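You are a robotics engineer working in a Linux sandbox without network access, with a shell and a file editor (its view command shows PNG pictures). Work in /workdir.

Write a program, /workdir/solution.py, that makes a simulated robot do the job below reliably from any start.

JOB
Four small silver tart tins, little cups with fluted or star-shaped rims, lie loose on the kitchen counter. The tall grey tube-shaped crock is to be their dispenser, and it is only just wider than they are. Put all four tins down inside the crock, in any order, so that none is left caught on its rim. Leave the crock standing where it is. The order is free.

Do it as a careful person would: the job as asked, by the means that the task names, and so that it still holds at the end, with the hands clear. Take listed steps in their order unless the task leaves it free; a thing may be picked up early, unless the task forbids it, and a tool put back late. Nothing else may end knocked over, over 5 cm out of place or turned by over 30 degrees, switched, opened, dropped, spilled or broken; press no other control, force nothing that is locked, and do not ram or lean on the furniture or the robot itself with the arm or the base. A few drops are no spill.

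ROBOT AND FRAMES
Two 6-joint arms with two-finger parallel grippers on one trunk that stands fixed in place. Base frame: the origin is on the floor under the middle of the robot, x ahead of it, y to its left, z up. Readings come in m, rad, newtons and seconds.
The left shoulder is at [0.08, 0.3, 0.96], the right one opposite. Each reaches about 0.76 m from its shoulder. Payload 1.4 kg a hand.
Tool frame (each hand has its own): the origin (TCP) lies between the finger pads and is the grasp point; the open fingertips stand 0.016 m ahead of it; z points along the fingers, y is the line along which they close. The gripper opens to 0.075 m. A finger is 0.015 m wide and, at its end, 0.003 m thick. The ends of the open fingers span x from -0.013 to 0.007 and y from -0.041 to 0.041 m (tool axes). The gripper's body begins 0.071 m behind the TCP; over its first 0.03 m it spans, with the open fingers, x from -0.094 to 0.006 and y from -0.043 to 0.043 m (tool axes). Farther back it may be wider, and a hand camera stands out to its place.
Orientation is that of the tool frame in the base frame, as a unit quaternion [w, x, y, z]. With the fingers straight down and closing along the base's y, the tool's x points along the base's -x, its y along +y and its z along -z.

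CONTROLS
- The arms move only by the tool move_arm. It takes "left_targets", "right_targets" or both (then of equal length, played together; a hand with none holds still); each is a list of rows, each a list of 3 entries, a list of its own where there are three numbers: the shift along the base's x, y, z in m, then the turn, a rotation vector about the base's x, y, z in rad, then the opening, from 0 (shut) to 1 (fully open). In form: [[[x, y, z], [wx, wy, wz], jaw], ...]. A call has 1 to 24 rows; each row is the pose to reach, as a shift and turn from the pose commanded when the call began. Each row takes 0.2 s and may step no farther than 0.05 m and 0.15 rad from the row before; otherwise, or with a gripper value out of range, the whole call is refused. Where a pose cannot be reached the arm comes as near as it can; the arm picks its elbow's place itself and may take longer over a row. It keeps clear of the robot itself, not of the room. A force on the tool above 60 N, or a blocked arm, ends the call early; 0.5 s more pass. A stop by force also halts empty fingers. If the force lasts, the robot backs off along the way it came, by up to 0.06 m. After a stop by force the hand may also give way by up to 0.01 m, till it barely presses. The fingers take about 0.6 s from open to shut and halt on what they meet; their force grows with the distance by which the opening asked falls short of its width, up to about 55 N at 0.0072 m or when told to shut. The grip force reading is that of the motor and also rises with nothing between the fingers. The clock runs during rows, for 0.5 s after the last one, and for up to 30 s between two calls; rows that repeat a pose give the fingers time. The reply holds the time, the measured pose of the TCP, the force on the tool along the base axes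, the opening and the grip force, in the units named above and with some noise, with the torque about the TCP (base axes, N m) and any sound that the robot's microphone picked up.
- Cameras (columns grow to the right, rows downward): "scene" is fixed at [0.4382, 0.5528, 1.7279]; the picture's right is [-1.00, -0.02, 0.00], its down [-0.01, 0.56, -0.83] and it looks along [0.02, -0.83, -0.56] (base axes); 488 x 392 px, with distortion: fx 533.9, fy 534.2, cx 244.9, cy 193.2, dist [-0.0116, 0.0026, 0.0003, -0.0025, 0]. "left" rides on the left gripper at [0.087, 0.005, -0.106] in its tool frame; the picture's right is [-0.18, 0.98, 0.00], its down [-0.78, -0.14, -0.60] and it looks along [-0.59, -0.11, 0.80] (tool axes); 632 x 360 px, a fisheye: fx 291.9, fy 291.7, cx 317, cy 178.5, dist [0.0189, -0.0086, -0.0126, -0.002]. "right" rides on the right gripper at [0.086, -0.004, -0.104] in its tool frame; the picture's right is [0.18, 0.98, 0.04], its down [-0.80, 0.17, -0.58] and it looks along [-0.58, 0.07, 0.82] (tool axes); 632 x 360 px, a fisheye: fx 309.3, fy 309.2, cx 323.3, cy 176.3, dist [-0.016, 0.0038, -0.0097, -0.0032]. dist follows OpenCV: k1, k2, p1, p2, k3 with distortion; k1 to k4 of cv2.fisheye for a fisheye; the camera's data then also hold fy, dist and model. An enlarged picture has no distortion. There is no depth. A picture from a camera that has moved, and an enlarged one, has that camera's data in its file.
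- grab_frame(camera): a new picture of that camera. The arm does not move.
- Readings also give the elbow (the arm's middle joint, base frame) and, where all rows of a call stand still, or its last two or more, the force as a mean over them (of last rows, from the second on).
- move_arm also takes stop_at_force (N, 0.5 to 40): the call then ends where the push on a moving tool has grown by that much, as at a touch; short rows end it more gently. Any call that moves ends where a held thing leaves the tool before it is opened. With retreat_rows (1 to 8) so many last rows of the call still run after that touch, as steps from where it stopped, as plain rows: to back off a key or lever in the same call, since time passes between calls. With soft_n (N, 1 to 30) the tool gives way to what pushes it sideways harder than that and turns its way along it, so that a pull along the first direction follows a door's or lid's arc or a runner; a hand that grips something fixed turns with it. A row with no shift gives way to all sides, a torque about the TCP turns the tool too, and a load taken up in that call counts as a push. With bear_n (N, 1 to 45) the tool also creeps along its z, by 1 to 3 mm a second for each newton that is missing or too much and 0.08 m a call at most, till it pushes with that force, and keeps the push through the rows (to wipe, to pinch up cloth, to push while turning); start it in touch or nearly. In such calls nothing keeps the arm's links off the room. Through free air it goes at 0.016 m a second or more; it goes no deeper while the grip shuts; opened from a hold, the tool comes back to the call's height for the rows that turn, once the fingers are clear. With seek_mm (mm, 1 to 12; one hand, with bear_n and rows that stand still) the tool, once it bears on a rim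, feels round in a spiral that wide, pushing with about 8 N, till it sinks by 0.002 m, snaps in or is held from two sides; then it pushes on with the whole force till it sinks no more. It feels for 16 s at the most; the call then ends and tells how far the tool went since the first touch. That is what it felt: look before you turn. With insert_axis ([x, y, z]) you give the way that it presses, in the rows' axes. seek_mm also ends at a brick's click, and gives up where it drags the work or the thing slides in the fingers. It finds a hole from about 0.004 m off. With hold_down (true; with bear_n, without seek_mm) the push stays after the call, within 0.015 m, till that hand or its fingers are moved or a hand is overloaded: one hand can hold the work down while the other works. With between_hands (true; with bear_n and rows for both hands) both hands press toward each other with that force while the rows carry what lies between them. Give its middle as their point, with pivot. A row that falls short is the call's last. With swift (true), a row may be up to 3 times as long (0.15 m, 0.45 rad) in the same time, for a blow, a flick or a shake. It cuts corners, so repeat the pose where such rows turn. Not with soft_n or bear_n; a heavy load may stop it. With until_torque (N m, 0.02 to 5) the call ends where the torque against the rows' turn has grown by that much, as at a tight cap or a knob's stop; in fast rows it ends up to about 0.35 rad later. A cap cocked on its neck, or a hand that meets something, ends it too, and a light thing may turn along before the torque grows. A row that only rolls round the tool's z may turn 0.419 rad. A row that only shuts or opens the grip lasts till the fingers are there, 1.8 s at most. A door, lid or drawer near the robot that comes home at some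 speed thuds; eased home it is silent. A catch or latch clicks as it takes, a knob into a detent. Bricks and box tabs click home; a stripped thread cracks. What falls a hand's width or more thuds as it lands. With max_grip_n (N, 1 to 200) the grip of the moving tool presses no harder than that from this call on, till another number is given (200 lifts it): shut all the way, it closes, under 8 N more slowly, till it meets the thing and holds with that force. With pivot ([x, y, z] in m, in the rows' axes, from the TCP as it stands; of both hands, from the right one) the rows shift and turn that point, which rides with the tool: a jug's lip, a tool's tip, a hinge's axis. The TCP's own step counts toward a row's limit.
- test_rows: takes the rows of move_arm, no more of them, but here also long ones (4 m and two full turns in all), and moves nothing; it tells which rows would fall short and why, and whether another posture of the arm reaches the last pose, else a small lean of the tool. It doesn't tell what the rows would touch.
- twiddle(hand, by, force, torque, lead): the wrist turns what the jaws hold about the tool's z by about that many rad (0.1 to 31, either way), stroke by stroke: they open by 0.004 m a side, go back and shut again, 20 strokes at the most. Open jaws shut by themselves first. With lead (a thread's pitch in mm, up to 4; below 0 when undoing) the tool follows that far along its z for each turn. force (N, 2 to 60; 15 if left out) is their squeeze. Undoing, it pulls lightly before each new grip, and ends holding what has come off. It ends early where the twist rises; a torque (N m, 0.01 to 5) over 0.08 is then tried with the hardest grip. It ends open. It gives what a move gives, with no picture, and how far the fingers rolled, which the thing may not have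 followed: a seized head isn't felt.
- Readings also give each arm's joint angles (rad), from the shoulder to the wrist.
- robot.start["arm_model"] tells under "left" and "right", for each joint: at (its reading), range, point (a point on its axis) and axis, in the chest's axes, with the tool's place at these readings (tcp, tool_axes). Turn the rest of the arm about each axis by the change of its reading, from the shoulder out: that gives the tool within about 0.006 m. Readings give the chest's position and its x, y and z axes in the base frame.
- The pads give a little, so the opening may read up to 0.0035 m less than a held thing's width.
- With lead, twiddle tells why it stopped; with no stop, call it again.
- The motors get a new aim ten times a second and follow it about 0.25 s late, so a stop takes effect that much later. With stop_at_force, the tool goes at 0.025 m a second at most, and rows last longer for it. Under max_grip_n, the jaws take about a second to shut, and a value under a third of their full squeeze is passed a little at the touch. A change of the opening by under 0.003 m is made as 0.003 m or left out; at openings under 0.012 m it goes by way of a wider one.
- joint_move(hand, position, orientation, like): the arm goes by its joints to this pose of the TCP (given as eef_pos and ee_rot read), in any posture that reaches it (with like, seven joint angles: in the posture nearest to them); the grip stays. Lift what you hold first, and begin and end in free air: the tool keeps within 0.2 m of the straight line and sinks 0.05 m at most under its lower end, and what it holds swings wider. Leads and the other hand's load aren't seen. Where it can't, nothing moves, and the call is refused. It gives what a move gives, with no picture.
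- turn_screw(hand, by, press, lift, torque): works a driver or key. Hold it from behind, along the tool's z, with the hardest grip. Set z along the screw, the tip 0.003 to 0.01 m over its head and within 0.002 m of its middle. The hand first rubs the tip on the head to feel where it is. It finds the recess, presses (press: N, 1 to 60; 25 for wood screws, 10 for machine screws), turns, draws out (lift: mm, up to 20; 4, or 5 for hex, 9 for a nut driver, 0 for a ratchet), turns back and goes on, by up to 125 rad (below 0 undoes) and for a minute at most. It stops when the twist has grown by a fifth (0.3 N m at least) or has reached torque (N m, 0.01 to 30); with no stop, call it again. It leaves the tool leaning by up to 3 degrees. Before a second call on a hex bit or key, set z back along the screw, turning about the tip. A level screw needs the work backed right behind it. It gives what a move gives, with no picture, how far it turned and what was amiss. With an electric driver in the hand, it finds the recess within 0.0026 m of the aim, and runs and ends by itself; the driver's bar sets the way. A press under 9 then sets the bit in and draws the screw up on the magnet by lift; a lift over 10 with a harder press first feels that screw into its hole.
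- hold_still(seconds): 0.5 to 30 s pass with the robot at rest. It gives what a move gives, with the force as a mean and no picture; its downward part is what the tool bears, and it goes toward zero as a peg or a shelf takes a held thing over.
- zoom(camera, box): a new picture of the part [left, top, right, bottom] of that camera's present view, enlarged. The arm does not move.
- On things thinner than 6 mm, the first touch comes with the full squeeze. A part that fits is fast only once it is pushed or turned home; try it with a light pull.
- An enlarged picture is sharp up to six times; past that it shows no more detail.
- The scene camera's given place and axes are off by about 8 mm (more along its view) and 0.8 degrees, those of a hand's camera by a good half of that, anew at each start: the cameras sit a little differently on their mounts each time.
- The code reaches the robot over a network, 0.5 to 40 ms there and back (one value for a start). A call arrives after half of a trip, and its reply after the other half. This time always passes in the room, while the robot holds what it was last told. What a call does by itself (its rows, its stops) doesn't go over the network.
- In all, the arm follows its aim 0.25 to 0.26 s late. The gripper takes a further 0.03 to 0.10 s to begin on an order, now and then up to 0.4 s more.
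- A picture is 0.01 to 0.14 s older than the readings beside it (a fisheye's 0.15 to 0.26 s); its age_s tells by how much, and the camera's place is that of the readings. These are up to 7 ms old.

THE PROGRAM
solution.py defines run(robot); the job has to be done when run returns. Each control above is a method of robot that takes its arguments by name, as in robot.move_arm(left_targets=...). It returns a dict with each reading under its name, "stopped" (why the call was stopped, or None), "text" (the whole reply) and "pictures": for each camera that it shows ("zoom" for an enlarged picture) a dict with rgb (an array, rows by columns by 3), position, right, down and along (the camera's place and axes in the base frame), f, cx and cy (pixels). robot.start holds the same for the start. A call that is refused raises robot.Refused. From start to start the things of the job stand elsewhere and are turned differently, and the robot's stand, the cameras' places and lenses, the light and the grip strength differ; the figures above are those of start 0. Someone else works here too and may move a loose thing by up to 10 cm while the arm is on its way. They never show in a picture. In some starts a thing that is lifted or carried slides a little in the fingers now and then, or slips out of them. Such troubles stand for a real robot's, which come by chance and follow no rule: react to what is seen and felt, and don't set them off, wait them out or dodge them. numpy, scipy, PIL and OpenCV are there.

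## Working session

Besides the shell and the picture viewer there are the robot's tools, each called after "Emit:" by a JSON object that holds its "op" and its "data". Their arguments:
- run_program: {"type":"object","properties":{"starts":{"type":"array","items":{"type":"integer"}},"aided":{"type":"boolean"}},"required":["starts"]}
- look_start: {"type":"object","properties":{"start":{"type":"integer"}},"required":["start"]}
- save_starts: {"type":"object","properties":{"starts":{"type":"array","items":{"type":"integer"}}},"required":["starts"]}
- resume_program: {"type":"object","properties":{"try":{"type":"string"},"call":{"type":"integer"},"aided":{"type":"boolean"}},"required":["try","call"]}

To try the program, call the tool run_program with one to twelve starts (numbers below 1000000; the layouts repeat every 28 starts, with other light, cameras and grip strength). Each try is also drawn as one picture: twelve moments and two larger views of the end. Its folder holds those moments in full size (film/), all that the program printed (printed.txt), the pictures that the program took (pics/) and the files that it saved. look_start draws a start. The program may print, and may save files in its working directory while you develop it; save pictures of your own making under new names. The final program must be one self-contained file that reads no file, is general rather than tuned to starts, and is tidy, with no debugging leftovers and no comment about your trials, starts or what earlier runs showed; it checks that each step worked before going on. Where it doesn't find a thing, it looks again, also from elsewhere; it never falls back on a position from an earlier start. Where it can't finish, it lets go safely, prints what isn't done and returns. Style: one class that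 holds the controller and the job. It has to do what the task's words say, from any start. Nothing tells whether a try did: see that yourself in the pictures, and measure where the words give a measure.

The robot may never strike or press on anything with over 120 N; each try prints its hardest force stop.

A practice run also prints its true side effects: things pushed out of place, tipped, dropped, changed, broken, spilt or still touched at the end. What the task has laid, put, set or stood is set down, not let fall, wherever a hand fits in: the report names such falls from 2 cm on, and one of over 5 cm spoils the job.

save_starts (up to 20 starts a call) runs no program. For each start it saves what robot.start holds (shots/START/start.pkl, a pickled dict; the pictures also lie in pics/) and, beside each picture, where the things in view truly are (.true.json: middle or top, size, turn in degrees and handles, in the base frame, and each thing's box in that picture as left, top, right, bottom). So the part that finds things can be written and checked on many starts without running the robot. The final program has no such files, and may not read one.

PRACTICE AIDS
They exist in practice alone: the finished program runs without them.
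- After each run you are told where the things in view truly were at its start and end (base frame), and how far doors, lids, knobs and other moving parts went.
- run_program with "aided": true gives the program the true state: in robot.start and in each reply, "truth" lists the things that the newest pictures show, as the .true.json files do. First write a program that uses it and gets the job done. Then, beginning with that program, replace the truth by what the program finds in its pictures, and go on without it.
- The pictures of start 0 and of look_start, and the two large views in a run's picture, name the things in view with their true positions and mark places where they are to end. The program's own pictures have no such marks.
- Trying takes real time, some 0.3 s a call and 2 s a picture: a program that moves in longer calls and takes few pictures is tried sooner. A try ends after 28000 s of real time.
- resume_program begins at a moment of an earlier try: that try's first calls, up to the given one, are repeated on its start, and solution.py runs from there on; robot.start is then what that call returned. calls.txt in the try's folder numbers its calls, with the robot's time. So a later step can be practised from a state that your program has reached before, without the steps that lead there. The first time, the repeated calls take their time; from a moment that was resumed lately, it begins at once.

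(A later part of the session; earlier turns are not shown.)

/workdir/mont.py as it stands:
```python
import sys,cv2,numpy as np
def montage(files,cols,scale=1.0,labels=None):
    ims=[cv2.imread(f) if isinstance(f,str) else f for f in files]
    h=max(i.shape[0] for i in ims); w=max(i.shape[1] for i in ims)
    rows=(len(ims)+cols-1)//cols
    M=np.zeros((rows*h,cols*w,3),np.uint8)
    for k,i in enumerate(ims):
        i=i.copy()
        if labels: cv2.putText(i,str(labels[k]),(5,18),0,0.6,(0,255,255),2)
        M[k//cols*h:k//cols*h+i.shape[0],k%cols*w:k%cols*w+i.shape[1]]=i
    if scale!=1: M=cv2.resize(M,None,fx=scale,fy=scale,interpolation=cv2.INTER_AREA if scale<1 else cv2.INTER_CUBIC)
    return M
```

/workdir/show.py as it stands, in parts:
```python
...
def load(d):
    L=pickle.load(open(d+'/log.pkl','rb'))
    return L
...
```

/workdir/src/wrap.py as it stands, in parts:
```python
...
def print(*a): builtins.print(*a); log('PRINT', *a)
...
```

```bash
cd /workdir && cat runs/008_start2/out.txt | cut -c1-210 | head -150; cat tplan.py; cat show.py
```

```text
  t=2.0 park/rise left n=7 d=[-10, 0, 163] rot=11 at [389, 299, 1046] err [1, 0, -4] F [-1.5, 1.1, -2.2] open 0.0751 
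  t=4.9 survey/park left n=12 d=[-224, 271, 4] rot=69 at [164, 573, 1052] err [-2, 3, 3] F [0.5, 2.5, 1.5] open 0.0751 
  t=6.8 park/rise right n=7 d=[-30, 0, 164] rot=9 at [369, -300, 1046] err [0, 0, -4] F [-1.2, 0.1, -1.8] open 0.0751 
  t=9.7 survey/park right n=12 d=[-204, -271, 4] rot=69 at [166, -573, 1053] err [1, -2, 3] F [2.6, -4.7, 4.0] open 0.0751 
  t=22.7 measure/travel left n=17 d=[243, -177, 49] rot=107 at [407, 393, 1101] err [1, -2, 0] F [5.2, 1.3, 5.2] open 0.0751 
  t=25.8 measure/travel left n=13 d=[23, -277, 37] rot=76 at [430, 117, 1136] err [0, 0, -1] F [2.7, -1.4, 1.7] open 0.0751 
 pic 18 LOC kind 0 q 0.82 [641, 35, 961] err [15, -2, -15] lean [ 2. -0.  0.] 
  t=27.7 measure/travel left n=6 d=[125, -60, -118] rot=1 at [552, 58, 1022] err [-3, 0, 4] F [-4.4, 2.6, -0.4] open 0.0751 
 pic 19 LOC kind 0 q 0.88 [634, 35, 971] err [8, -2, -5] lean [ 1.8 -0.4  0. ] 
MEASURE 0.06305392009297793 0.8460548240136505 0.06196209364360862 0.06267270658883621 0.06282973621103118 0.845
SURVEY 20 [(0, 0.87, [620, 31, 977]), (6, 0.8, [550, -89, 865]), (6, 0.77, [405, -35, 865]), (10, 0.81, [593, -188, 865]), (5, 0.78, [433, 160, 865])] glimpses [[521, -285, 865]]
PICK left kind 6 [405, -35, 865] roll 90 tilt 26 heading -44 cost 0.09
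  t=29.4 travel/rise left n=3 d=[-9, 4, 30] rot=0 at [547, 60, 1039] err [4, -2, -13] F [0.6, -0.4, -1.9] open 0.0751 
  t=30.4 travel/rise left n=2 d=[-4, 2, 13] rot=1 at [543, 61, 1057] err [0, -1, 4] F [0.2, 0.4, -2.0] open 0.0751 
  t=32.2 pick/travel left n=7 d=[-189, -47, -4] rot=29 at [355, 16, 1056] err [1, 1, 3] F [0.0, -0.1, -2.0] open 0.0751 
 pic 20 LOC kind 6 q 0.75 [411, -22, 868] err [-1, 8, 4] lean [ 2.1 -0.2  0. ] 
  t=34.1 pick left n=6 d=[17, 4, -131] rot=0 at [369, 19, 934] err [-3, -1, 10] F [-0.2, -0.7, 1.8] open 0.0229 
 pic 21 LOC kind 6 q 0.71 [413, -24, 865] err [1, 6, 1] lean [ 3.4 -0.4  0. ] 
  t=35.6 pick/close_in left n=4 d=[15, -10, -41] rot=1 at [382, 10, 891] err [-2, 1, -2] F [-2.1, 1.1, 1.0] open 0.0229 
 pic 22 LOC kind 6 q 0.71 [413, -28, 864] err [1, 2, 0] lean [ 3.7 -0.3 -0. ] 
  t=36.8 pick/close_in left n=3 d=[9, -12, -18] rot=1 at [392, -2, 873] err [1, 0, 1] F [2.1, -3.1, 1.6] open 0.0229 
 pic 23 LOC kind 6 q 0.73 [413, -31, 867] err [1, 0, 3] lean [ 2.7 -0.5  0. ] 
  t=37.9 pick/close_in left n=2 d=[1, -5, -3] rot=0 at [393, -5, 869] err [0, 2, -1] F [-3.4, 4.7, 0.9] open 0.0229 
 pic 24 LOC kind 6 q 0.70 [412, -30, 867] err [0, 1, 3] lean [ 2.1 -0.6  0. ] 
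  t=40.5 pick/set_jaws left n=4 d=[0, 0, 0] rot=0 at [394, -6, 869] err [1, -1, 0] F [-3.0, 2.7, 0.0] open 0.0041 
  t=41.8 pick left n=4 d=[-1, 1, 40] rot=0 at [393, -2, 899] err [0, 3, -10] F [-1.8, 3.0, -2.4] open 0.0041 
  t=43.7 pick/rise left n=7 d=[-7, 7, 154] rot=0 at [386, 3, 1058] err [0, -2, 6] F [-3.2, 3.8, -3.5] open 0.0041 
  t=46.0 deliver left n=9 d=[190, 50, -6] rot=22 at [575, 49, 1058] err [-2, -3, 5] F [-10.3, 6.2, -5.1] open 0.0041 
 pic 25 LOC kind 0 q 0.86 [629, 41, 978] err [3, 4, 2] lean [ 1.3 -0.3  0. ] load q 0.81 [-7, 26, 20] [ 0.07  0.46 -0.89] err [3, 2, -2]
  t=47.8 deliver/close_in left n=5 d=[29, 12, -38] rot=0 at [603, 63, 1024] err [-1, 2, 5] F [0.0, -1.0, 1.4] open 0.0041 
 pic 26 LOC kind 0 q 0.84 [628, 40, 978] err [2, 3, 2] lean [ 1.3 -0.4  0. ] load q 0.78 [-7, 26, 21] [ 0.07  0.46 -0.88] err [3, 0, -3]
  t=49.1 deliver/close_in left n=3 d=[0, -2, -23] rot=1 at [603, 61, 988] err [0, 0, -14] F [-4.0, 2.0, -1.4] open 0.0041 
 pic 27 LOC kind 0 q 0.78 [627, 39, 979] err [2, 2, 3] lean [ 1.3 -0.   0. ] load q 0.75 [-7, 26, 21] [ 0.07  0.46 -0.88] err [3, -1, -3]
  t=50.8 deliver/set_jaws left n=4 d=[0, 0, 0] rot=0 at [606, 60, 992] err [3, -1, 5] F [3.6, -1.7, 1.6] open 0.0142 
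  t=52.7 deliver left n=7 d=[-26, 13, 55] rot=0 at [580, 73, 1037] err [1, 1, -11] F [-0.5, 0.3, -2.4] open 0.0142 
 pic 28 LOC kind 0 q 0.88 [628, 39, 978] err [2, 2, 2] lean [ 1.3 -0.3  0. ] 
PICK left kind 5 [433, 160, 865] roll 90 tilt 26 heading -21 cost 0.09
  t=60.0 pick/travel left n=8 d=[-213, 112, 15] rot=10 at [369, 184, 1064] err [2, -1, 12] F [3.0, -1.5, 2.7] open 0.0142 
  t=60.9 pick/travel left n=2 d=[-2, 1, -12] rot=1 at [364, 186, 1052] err [-3, 1, 0] F [2.0, 0.2, -0.3] open 0.0142 
 pic 29 LOC kind 5 q 0.73 [439, 173, 863] err [-1, 7, -1] lean [1.8 0.1 0. ] 
  t=62.8 pick left n=6 d=[22, 10, -132] rot=0 at [385, 196, 925] err [-1, 0, 5] F [-0.2, -1.5, 2.0] open 0.0223 
 pic 30 LOC kind 5 q 0.67 [439, 172, 862] err [-1, 6, -2] lean [ 2.6  0.4 -0. ] 
  t=64.2 pick/close_in left n=4 d=[16, -7, -37] rot=1 at [403, 189, 888] err [1, 0, 1] F [-0.1, -1.5, 2.0] open 0.0223 
 pic 31 LOC kind 5 q 0.63 [440, 170, 863] err [0, 4, -1] lean [ 1.8  0.1 -0. ] 
  t=65.5 pick/close_in left n=3 d=[7, -5, -18] rot=0 at [411, 184, 869] err [1, 0, -1] F [-0.8, -0.4, 3.1] open 0.0223 
 pic 32 LOC kind 5 q 0.72 [439, 169, 864] err [-1, 3, 0] lean [ 0.5 -0.5  0. ] 
  t=67.9 pick/set_jaws left n=4 d=[0, 0, 0] rot=0 at [413, 184, 869] err [2, -1, 0] F [-0.3, -1.3, 1.7] open 0.0046 
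  t=69.2 pick left n=4 d=[-2, 1, 40] rot=0 at [406, 187, 900] err [-5, 3, -9] F [0.2, -0.7, -2.4] open 0.0035 
  t=71.1 pick/rise left n=7 d=[-10, 3, 152] rot=0 at [399, 190, 1053] err [2, 0, 1] F [-0.7, 1.6, -2.1] open 0.0035 
  t=73.5 deliver left n=9 d=[176, -127, -1] rot=12 at [574, 64, 1060] err [-1, 0, 8] F [-6.4, 3.2, -4.2] open 0.0017 
 pic 33 LOC kind 0 q 0.85 [627, 39, 977] err [2, 1, 1] lean [ 1.4 -0.3  0. ] load q 0.74 [-3, 25, 22] [ 0.11  0.45 -0.88] err [0, 2, 0]
  t=75.2 deliver/close_in left n=5 d=[26, -9, -42] rot=1 at [596, 53, 1017] err [-4, -2, -1] F [-5.7, 3.3, -1.8] open 0.0017 
 pic 34 LOC kind 0 q 0.82 [628, 41, 978] err [2, 3, 2] lean [ 1.5 -0.1  0. ] load q 0.74 [-4, 26, 25] [ 0.14  0.45 -0.88] err [3, 2, -2]
  t=76.5 deliver/close_in left n=3 d=[3, 5, -18] rot=1 at [602, 57, 985] err [2, -1, -14] F [7.4, -5.0, 1.5] open 0.0017 
 pic 35 LOC kind 0 q 0.74 [628, 40, 979] err [2, 3, 3] lean [ 1.4 -0.4  0. ] load q 0.73 [-2, 25, 22] [ 0.11  0.45 -0.89] err [1, 4, 2]
  t=78.2 deliver/set_jaws left n=4 d=[0, 0, 0] rot=0 at [602, 57, 992] err [0, 0, 7] F [-1.2, 0.8, -1.4] open 0.0139 
  t=80.1 deliver left n=7 d=[-27, 12, 55] rot=0 at [578, 70, 1040] err [3, 0, -7] F [0.4, 0.0, -2.1] open 0.0139 
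PRINT Trouble at 80 s: the tin hasn't gone down into the crock
  t=83.6 let_go/set_jaws left n=4 d=[0, 0, 0] rot=0 at [578, 70, 1040] err [0, 0, 0] F [-0.5, -0.2, -2.3] open 0.0229 
  t=87.5 survey/park left n=17 d=[-174, 429, 7] rot=103 at [405, 500, 1057] err [1, 1, 10] F [8.1, 3.3, 5.6] open 0.0229 
  t=90.6 survey/park left n=13 d=[-246, 53, 5] rot=79 at [157, 555, 1063] err [-2, 2, 1] F [1.8, -0.9, -0.4] open 0.0229 
SURVEY 54 [(0, 0.87, [620, 32, 977]), (6, 0.79, [550, -89, 865]), (10, 0.82, [593, -188, 865])] glimpses [[520, -285, 865], [46, -301, 865]]
PICK right kind 10 [593, -188, 865] roll -90 tilt 26 heading 12 cost 0.27
  t=104.6 pick/travel right n=17 d=[282, 148, -1] rot=109 at [445, -422, 1054] err [-4, 2, 2] F [-2.4, 0.3, -1.4] open 0.0751 
  t=107.1 pick/travel right n=10 d=[75, 222, 0] rot=60 at [519, -203, 1054] err [-1, -3, 0] F [-3.7, -1.4, -2.1] open 0.0751 
 pic 55 LOC kind 10 q 0.76 [595, -179, 869] err [-6, 4, 5] lean [-1.8  4.5  0. ] 
  t=109.0 pick right n=6 d=[21, 9, -128] rot=1 at [545, -191, 932] err [5, 3, 5] F [0.2, -0.4, 2.0] open 0.0229 
 pic 56 LOC kind 10 q 0.78 [597, -178, 869] err [-4, 5, 5] lean [-1.7  5.3  0. ] 
  t=110.4 pick/close_in right n=4 d=[12, 2, -38] rot=1 at [554, -189, 889] err [-4, 0, -4] F [-2.9, 0.0, 1.0] open 0.0229 
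 pic 57 LOC kind 10 q 0.70 [600, -178, 871] err [-1, 5, 7] lean [-1.5  4.3  0. ] 
  t=111.5 pick/close_in right n=2 d=[6, -1, 8] rot=1 at [562, -188, 898] err [2, 2, 1] F [0.8, 0.3, 0.8] open 0.0229 
 pic 58 LOC kind 10 q 0.67 [600, -180, 870] err [-1, 3, 6] lean [-2.   5.6  0. ] 
  t=112.7 pick/close_in right n=3 d=[6, -2, -20] rot=1 at [566, -191, 877] err [-2, -1, 0] F [-4.1, 0.0, 0.9] open 0.0229 
 pic 59 LOC kind 10 q 0.68 [602, -180, 870] err [1, 3, 6] lean [-2.3  3.8 -0. ] 
  t=113.8 pick/close_in right n=2 d=[6, 2, -4] rot=0 at [572, -188, 874] err [0, 1, 1] F [1.9, 1.5, -0.7] open 0.0229 
 pic 60 LOC kind 10 q 0.72 [601, -179, 871] err [0, 4, 7] lean [-2.4  3.6 -0. ] 
  t=116.5 pick/set_jaws right n=4 d=[0, 0, 0] rot=0 at [577, -188, 878] err [4, 0, 4] F [-1.5, -0.3, 1.0] open 0.0035 
  t=117.8 pick right n=4 d=[-5, 0, 36] rot=1 at [566, -190, 894] err [-6, -2, -20] F [-0.9, -0.6, -4.2] open 0.0035 
  t=119.7 pick/rise right n=7 d=[-10, -2, 158] rot=0 at [561, -192, 1063] err [4, 0, 11] F [-7.9, -2.5, -6.4] open 0.0035 
  t=122.0 deliver right n=9 d=[18, 199, -11] rot=25 at [575, 4, 1058] err [-3, -3, 5] F [0.6, -1.8, 1.4] open 0.0035 
 pic 61 LOC kind 0 q 0.81 [623, 48, 987] err [-3, 10, 11] lean [-2.1  2.9 -0.1] load q 0.71 [-6, -25, 23] [ 0.03 -0.44 -0.9 ] err [-3, 13, 7]
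  t=123.7 deliver/close_in right n=4 d=[23, 22, -28] rot=1 at [601, 27, 1029] err [3, 1, 0] F [6.0, 4.1, 1.8] open 0.0035 
 pic 62 LOC kind 0 q 0.85 [631, 44, 989] err [6, 6, 13] lean [-1.9  3.2 -0. ] load q 0.71 [-6, -25, 24] [ 0.03 -0.44 -0.9 ] err [5, 10, 9]
  t=124.8 deliver/close_in right n=2 d=[5, -5, 2] rot=1 at [603, 27, 1012] err [-3, 5, -20] F [4.5, 5.3, 0.9] open 0.0035 
 pic 63 LOC kind 0 q 0.85 [629, 42, 991] err [4, 5, 15] lean [-2.2  3.2 -0.1] load q 0.70 [-5, -25, 23] [ 0.03 -0.45 -0.89] err [4, 8, 10]
  t=125.9 deliver/close_in right n=2 d=[1, -6, -3] rot=2 at [607, 19, 1015] err [2, -2, 7] F [9.1, 6.7, 2.8] open 0.0035 
 pic 64 LOC kind 0 q 0.85 [624, 44, 989] err [-2, 7, 13] lean [-2.1  2.9 -0.1] load q 0.66 [-6, -25, 23] [ 0.03 -0.44 -0.9 ] err [-2, 10, 10]
  t=127.2 deliver/close_in right n=3 d=[-8, 3, 16] rot=1 at [600, 21, 1041] err [2, -2, 9] F [-0.6, -0.5, -0.3] open 0.0035 
 pic 65 LOC kind 0 q 0.83 [622, 47, 989] err [-4, 9, 13] lean [-2.2  2.9 -0.1] load q 0.65 [-5, -25, 23] [ 0.03 -0.46 -0.89] err [-4, 12, 10]
  t=128.5 deliver/close_in right n=3 d=[-4, 5, -25] rot=2 at [595, 25, 1007] err [-1, -1, -8] F [-0.2, -2.3, -0.4] open 0.0035 
 pic 66 LOC kind 0 q 0.84 [622, 48, 989] err [-4, 10, 13] lean [-2.2  3.  -0.1] load q 0.69 [-5, -25, 23] [ 0.03 -0.45 -0.89] err [-4, 13, 9]
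  t=130.2 deliver/set_jaws right n=4 d=[0, 0, 0] rot=0 at [595, 25, 1007] err [0, 0, 0] F [-2.0, -2.7, -1.6] open 0.0145 
  t=132.1 deliver right n=7 d=[-30, -18, 51] rot=0 at [569, 9, 1059] err [4, 2, 0] F [2.9, 1.3, -0.2] open 0.0145 
 pic 67 LOC kind 0 q 0.85 [622, 48, 989] err [-3, 10, 13] lean [-2.1  2.8 -0.1] 
PICK right kind 6 [550, -89, 865] roll -90 tilt 26 heading 23 cost 0.37
  t=138.6 pick/travel right n=5 d=[-84, -126, -6] rot=19 at [482, -114, 1058] err [-3, 3, 6] F [3.1, 3.7, 3.0] open 0.0145 
 pic 68 LOC kind 6 q 0.75 [553, -87, 865] err [-4, -3, 1] lean [-5.1  3.8  0. ] 
  t=140.5 pick right n=6 d=[20, 1, -136] rot=1 at [501, -115, 930] err [-1, -2, 8] F [1.1, 1.2, 2.0] open 0.0226 
 pic 69 LOC kind 6 q 0.77 [554, -80, 866] err [-3, 4, 2] lean [-4.1  4.7  0.1] 
  t=142.0 pick/close_in right n=4 d=[16, 15, -37] rot=1 at [513, -105, 888] err [-3, -6, -5] F [-4.6, -2.1, -0.3] open 0.0226 
 pic 70 LOC kind 6 q 0.81 [556, -73, 865] err [-1, 11, 1] lean [-4.8  3.6  0. ] 
  t=143.0 pick/close_in right n=2 d=[6, 12, 3] rot=1 at [522, -90, 892] err [3, 2, 2] F [-4.9, -3.4, -0.8] open 0.0226 
 pic 71 LOC kind 6 q 0.68 [554, -76, 871] err [-3, 8, 7] lean [-2.7  3.4  0.1] 
  t=144.3 pick/close_in right n=3 d=[4, -1, -17] rot=1 at [526, -90, 876] err [0, 1, 1] F [-4.2, -3.9, 0.1] open 0.0226 
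 pic 72 LOC kind 6 q 0.76 [555, -76, 871] err [-2, 8, 7] lean [-2.6  3.   0.1] 
  t=146.7 pick/set_jaws right n=4 d=[0, 0, 0] rot=0 at [528, -89, 878] err [2, 1, 2] F [-2.4, -1.4, 1.4] open 0.002 
  t=148.0 pick right n=4 d=[-2, -1, 38] rot=1 at [522, -92, 899] err [-4, -3, -17] F [4.0, 2.9, -2.3] open 0.002 
  t=149.9 pick/rise right n=7 d=[-9, -4, 153] rot=0 at [515, -96, 1065] err [2, 1, 12] F [-6.0, -4.2, -3.1] open 0.0017 
  t=150.8 pick/rise right n=2 d=[-2, -1, -12] rot=2 at [513, -96, 1052] err [0, 0, 0] F [-10.2, -6.1, -5.5] open 0.0017 
  t=152.8 deliver right n=7 d=[76, 124, 0] rot=24 at [589, 24, 1052] err [0, -3, 0] F [-6.4, -5.0, -2.9] open 0.0017 
 pic 73 LOC kind 0 q 0.87 [622, 48, 989] err [-4, 10, 13] lean [-2.1  3.1  0.1] load q 0.69 [-4, -25, 26] [ 0.04 -0.42 -0.91] err [-5, 11, 9]
  t=154.1 deliver/close_in right n=3 d=[5, 1, -31] rot=1 at [595, 29, 1009] err [1, 3, -13] F [7.3, 5.4, 2.1] open 0.0017 
 pic 74 LOC kind 0 q 0.87 [622, 47, 990] err [-3, 10, 14] lean [-2.2  3.1  0.1] load q 0.67 [-5, -26, 30] [ 0.06 -0.44 -0.9 ] err [-3, 14, 8]
  t=155.2 deliver/close_in right n=2 d=[-2, -7, 2] rot=1 at [592, 25, 1011] err [-2, 2, 1] F [8.6, 7.3, 3.0] open 0.0017 
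 pic 75 LOC kind 0 q 0.86 [622, 44, 990] err [-3, 6, 14] lean [-2.2  3.1  0.1] load q 0.70 [-5, -26, 29] [ 0.05 -0.44 -0.9 ] err [-3, 10, 10]
  t=156.4 deliver/close_in right n=2 d=[2, -4, -2] rot=1 at [594, 21, 1010] err [0, 1, 0] F [5.4, 4.9, 1.9] open 0.0017 
 pic 76 LOC kind 0 q 0.86 [623, 44, 990] err [-2, 6, 14] lean [-2.1  3.1  0.1] load q 0.72 [-5, -26, 30] [ 0.06 -0.44 -0.9 ] err [-1, 11, 9]
  t=158.2 deliver/set_jaws right n=4 d=[0, 0, 0] rot=0 at [594, 21, 1010] err [0, 0, 0] F [5.2, 3.9, 0.8] open 0.0136 
  t=160.1 deliver right n=7 d=[-31, -19, 50] rot=0 at [568, 4, 1065] err [4, 2, 6] F [5.1, 3.4, 1.5] open 0.0136 
PRINT Trouble at 160 s: the tin hasn't gone down into the crock
  t=167.4 let_go/set_jaws right n=4 d=[0, 0, 0] rot=0 at [568, 4, 1065] err [0, 0, 0] F [5.0, 3.4, 1.5] open 0.0226 
  t=171.3 survey/park right n=17 d=[-133, -479, -7] rot=101 at [436, -480, 1060] err [1, -4, 2] F [6.6, -1.0, 3.5] open 0.0226 
  t=174.6 survey/park right n=14 d=[-277, -76, -6] rot=86 at [156, -557, 1056] err [-3, -1, 2] F [2.1, -3.6, 2.1] open 0.0226 
SURVEY 95 [(0, 0.85, [620, 32, 977])] glimpses [[520, -285, 865]]
  t=189.5 search/travel right n=17 d=[210, 131, 17] rot=107 at [365, -424, 1071] err [-1, 2, -2] F [3.6, -1.4, 2.5] open 0.0226 
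  t=191.8 search/travel right n=9 d=[54, 138, 9] rot=53 at [420, -286, 1081] err [0, 0, 1] F [1.1, 0.1, 0.6] open 0.0226 
  t=195.8 search/travel right n=7 d=[79, 199, 1] rot=25 at [498, -88, 1087] err [-1, -1, 5] F [-7.4, -5.5, -6.5] open 0.0226 
  t=201.7 travel/park right n=17 d=[-132, -396, -21] rot=108 at [369, -484, 1060] err [2, 0, -6] F [4.5, -1.8, 3.1] open 0.0226 
  t=204.6 travel/park right n=12 d=[-208, -67, -14] rot=75 at [160, -553, 1048] err [-1, -2, 2] F [2.1, -3.0, 2.6] open 0.0226 
  t=208.6 search/travel left n=17 d=[271, -113, 12] rot=106 at [425, 439, 1077] err [-3, -3, 2] F [-8.3, -0.9, -6.6] open 0.0229 
  t=211.1 search/travel left n=10 d=[92, -198, 7] rot=59 at [518, 243, 1087] err [1, 2, 2] F [-3.3, 0.3, -1.2] open 0.0229 
  t=214.7 search/travel left n=5 d=[-135, -41, -5] rot=11 at [386, 199, 1078] err [4, -3, -4] F [3.4, -1.3, 1.6] open 0.0229 
  t=220.6 search/travel left n=17 d=[-31, -72, 3] rot=109 at [355, 128, 1081] err [-1, 1, 1] F [1.5, -1.5, 2.0] open 0.0229 
  t=222.8 search/travel left n=9 d=[-16, -36, 1] rot=54 at [340, 94, 1082] err [2, 2, -1] F [2.1, -1.0, 3.6] open 0.0229 
  t=228.9 travel/park left n=17 d=[-183, 457, -30] rot=32 at [157, 551, 1056] err [-1, 0, 4] F [-0.1, 0.7, 1.4] open 0.0229 
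  t=232.8 search/travel right n=17 d=[214, 175, 20] rot=108 at [370, -376, 1067] err [-3, 2, -1] F [-0.2, -0.2, -0.7] open 0.0226 
  t=235.7 search/travel right n=12 d=[14, 227, 14] rot=73 at [386, -150, 1081] err [2, -1, 0] F [1.8, 1.2, 1.3] open 0.0226 
  t=239.1 search/travel right n=5 d=[136, -42, 1] rot=10 at [520, -189, 1087] err [-2, 2, 5] F [-5.9, -2.3, -3.6] open 0.0226 
  t=244.9 park right n=17 d=[-186, -325, -21] rot=105 at [339, -517, 1061] err [5, -3, -5] F [2.3, 0.1, 0.7] open 0.0226 
  t=247.7 park right n=11 d=[-176, -38, -13] rot=66 at [161, -556, 1049] err [-2, -1, 1] F [2.3, -3.6, 2.6] open 0.0226 
PRINT Not done: 2 of 4 tins were seen to go into the crock; no other was found.
PRINT time 248 cpu 70 pics 102
import sys,json,pickle,time
sys.path.insert(0,'src')
from main import *
from dev import mouth
deg=np.degrees
for s in range(28):
    t=json.load(open(f'shots/{s}/pics/000_scene.true.json'))['things']
    d=pickle.load(open(f'shots/{s}/start.pkl','rb'))
    cr=[x for x in t if 'crock' in x['name']][0]
    J=TinLoader(SimpleNamespace(start=d)); J.width=cr['size'][2]/2.085; J.counter=cr['foot_top_z'][0]
    J.crock=SimpleNamespace(kind=0,pose=frame(mouth(cr)))
    J.tins=[SimpleNamespace(kind=6,pose=frame(x['centre'][:2]+[x['foot_top_z'][1]])) for x in t if x['name']=='tart tin']
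    out=[];t0=time.time()
    while J.tins:
        P=[p for p in map(J.plan,J.tins) if p]
        if not P: out.append('NONE'); break
        p=min(P,key=lambda p:p.cost); J.tins=[x for x in J.tins if x is not p.tin]
        out.append('%s%+.0f v%+3.0f t%.0f/%.0f room%4.0f'%(p.arm.name[0],np.sign(p.roll),deg(p.veer),deg(tilt_of(p.pinch)),deg(tilt_of(p.over)),p.room*1000))
    print('%2d'%s,' | '.join(out),'%.1f'%(time.time()-t0))
import sys,pickle,re
sys.path.insert(0,'src')
from main import *
from mont import montage
def load(d):
    L=pickle.load(open(d+'/log.pkl','rb'))
    return L
def pic(e):
    p=dict(e['pic']); p['rgb']=cv2.imdecode(p['jpg'],1)[...,::-1]; return p
def drawfits(e,fits=None,least=0.3):
    p=pic(e); im=p['rgb'][...,::-1].copy(); v=SimpleNamespace(eye=np.zeros(3),axes=np.eye(3),f=p['f'],middle=np.array([p['cx'],p['cy']])); done=[]
    for kind,q,P,w in sorted(e['fits'] if fits is None else fits,key=lambda f:-f[1]):
        if q<least or any(k==kind and norm(origin(P)-o)<0.03 for k,o in done): continue
        done.append((kind,origin(P)))
        E=(crock_edges if kind==0 else partial(tin_edges,kind))(place(inv(P),[0,0,0])/w)
        for x in project(v,place(P,E[:,1]*w)): cv2.circle(im,(int(x[0]*8),int(x[1]*8)),9,(0,255,0) if q>SURE else (0,0,255),-1,cv2.LINE_AA,3)
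        c=project(v,origin(P)); cv2.putText(im,'%d %.2f'%(kind,q),(int(c[0])-30,int(c[1])),0,0.7,(255,0,255),2)
    return im
if __name__=='__main__':
    ims=[];labels=[]
    cols=int(sys.argv[1])
    for d,rx in zip(sys.argv[2::2],sys.argv[3::2]):
        for i,e in enumerate(load('runs/'+d)):
            if re.search(rx,f"{i} {e['tag']}"): ims.append(drawfits(e)); labels.append(f"{d[9:]}: {i} {e['tag']}")
    M=montage(ims,cols,1,labels); k=min(1,1800/M.shape[1])
    cv2.imwrite('v/z.jpg',cv2.resize(M,None,fx=k,fy=k,interpolation=cv2.INTER_AREA))
```

```bash
cd /workdir && python3 - <<'E'
import json,collections
import numpy as np
D=collections.defaultdict(list)
for s in range(28):
    t=json.load(open(f'shots/{s}/pics/000_scene.true.json'))['things']
    cr=[x for x in t if 'crock' in x['name']][0]; z0=cr['foot_top_z'][0]
    for x in t:
        c=x.get('centre') or x.get('top')
        D[x['name']].append([c[0],c[1],x['size'][0],x['size'][1],x['foot_top_z'][0]-z0,x['foot_top_z'][1]-z0,np.hypot(c[0]-cr['centre'][0],c[1]-cr['centre'][1])] if 'foot_top_z' in x else [c[0],c[1],0,0,0,0,0])
np.set_printoptions(suppress=True,precision=3,linewidth=200)
for k,v in D.items():
    v=np.array(v); print(k,len(v),v.min(0),v.max(0))
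E
grep -n "MEASURE" runs/008*/out.txt
```

```text
tart tin 112 [ 0.376 -0.553  0.062  0.062  0.     0.018  0.113] [0.781 0.264 0.07  0.07  0.    0.021 0.299]
utensil crock 28 [ 0.517 -0.426  0.086  0.123  0.     0.128  0.   ] [0.713 0.154 0.097 0.139 0.    0.145 0.   ]
drinking water tap 4 [ 0.469 -0.852  0.     0.     0.     0.     0.   ] [ 0.81  -0.397  0.     0.     0.     0.     0.   ]
faucet spout 4 [ 0.376 -0.954  0.     0.     0.     0.     0.   ] [ 0.781 -0.511  0.     0.     0.     0.     0.   ]
hot tap 2 [ 0.446 -0.948  0.     0.     0.     0.     0.   ] [ 0.797 -0.502  0.     0.     0.     0.     0.   ]
candle drawer 27 [ 0.515 -0.058  0.     0.     0.     0.     0.   ] [0.643 0.138 0.    0.    0.    0.    0.   ]
slotted wooden block 7 [0.676 0.08  0.15  0.088 0.    0.18  0.162] [0.787 0.28  0.166 0.099 0.    0.201 0.225]
runs/008_start1/out.txt:10:MEASURE 0.06576386040238086 0.8984067894211228 0.06792855541389527 0.06348109559205686 0.06906474820143885 0.878
runs/008_start2/out.txt:10:MEASURE 0.06305392009297793 0.8460548240136505 0.06196209364360862 0.06267270658883621 0.06282973621103118 0.845
runs/008_start5/out.txt:10:MEASURE 0.06645524198458835 0.8675216861976097 0.06534036842787065 0.06779773653360023 0.0657074340527578 0.875
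```

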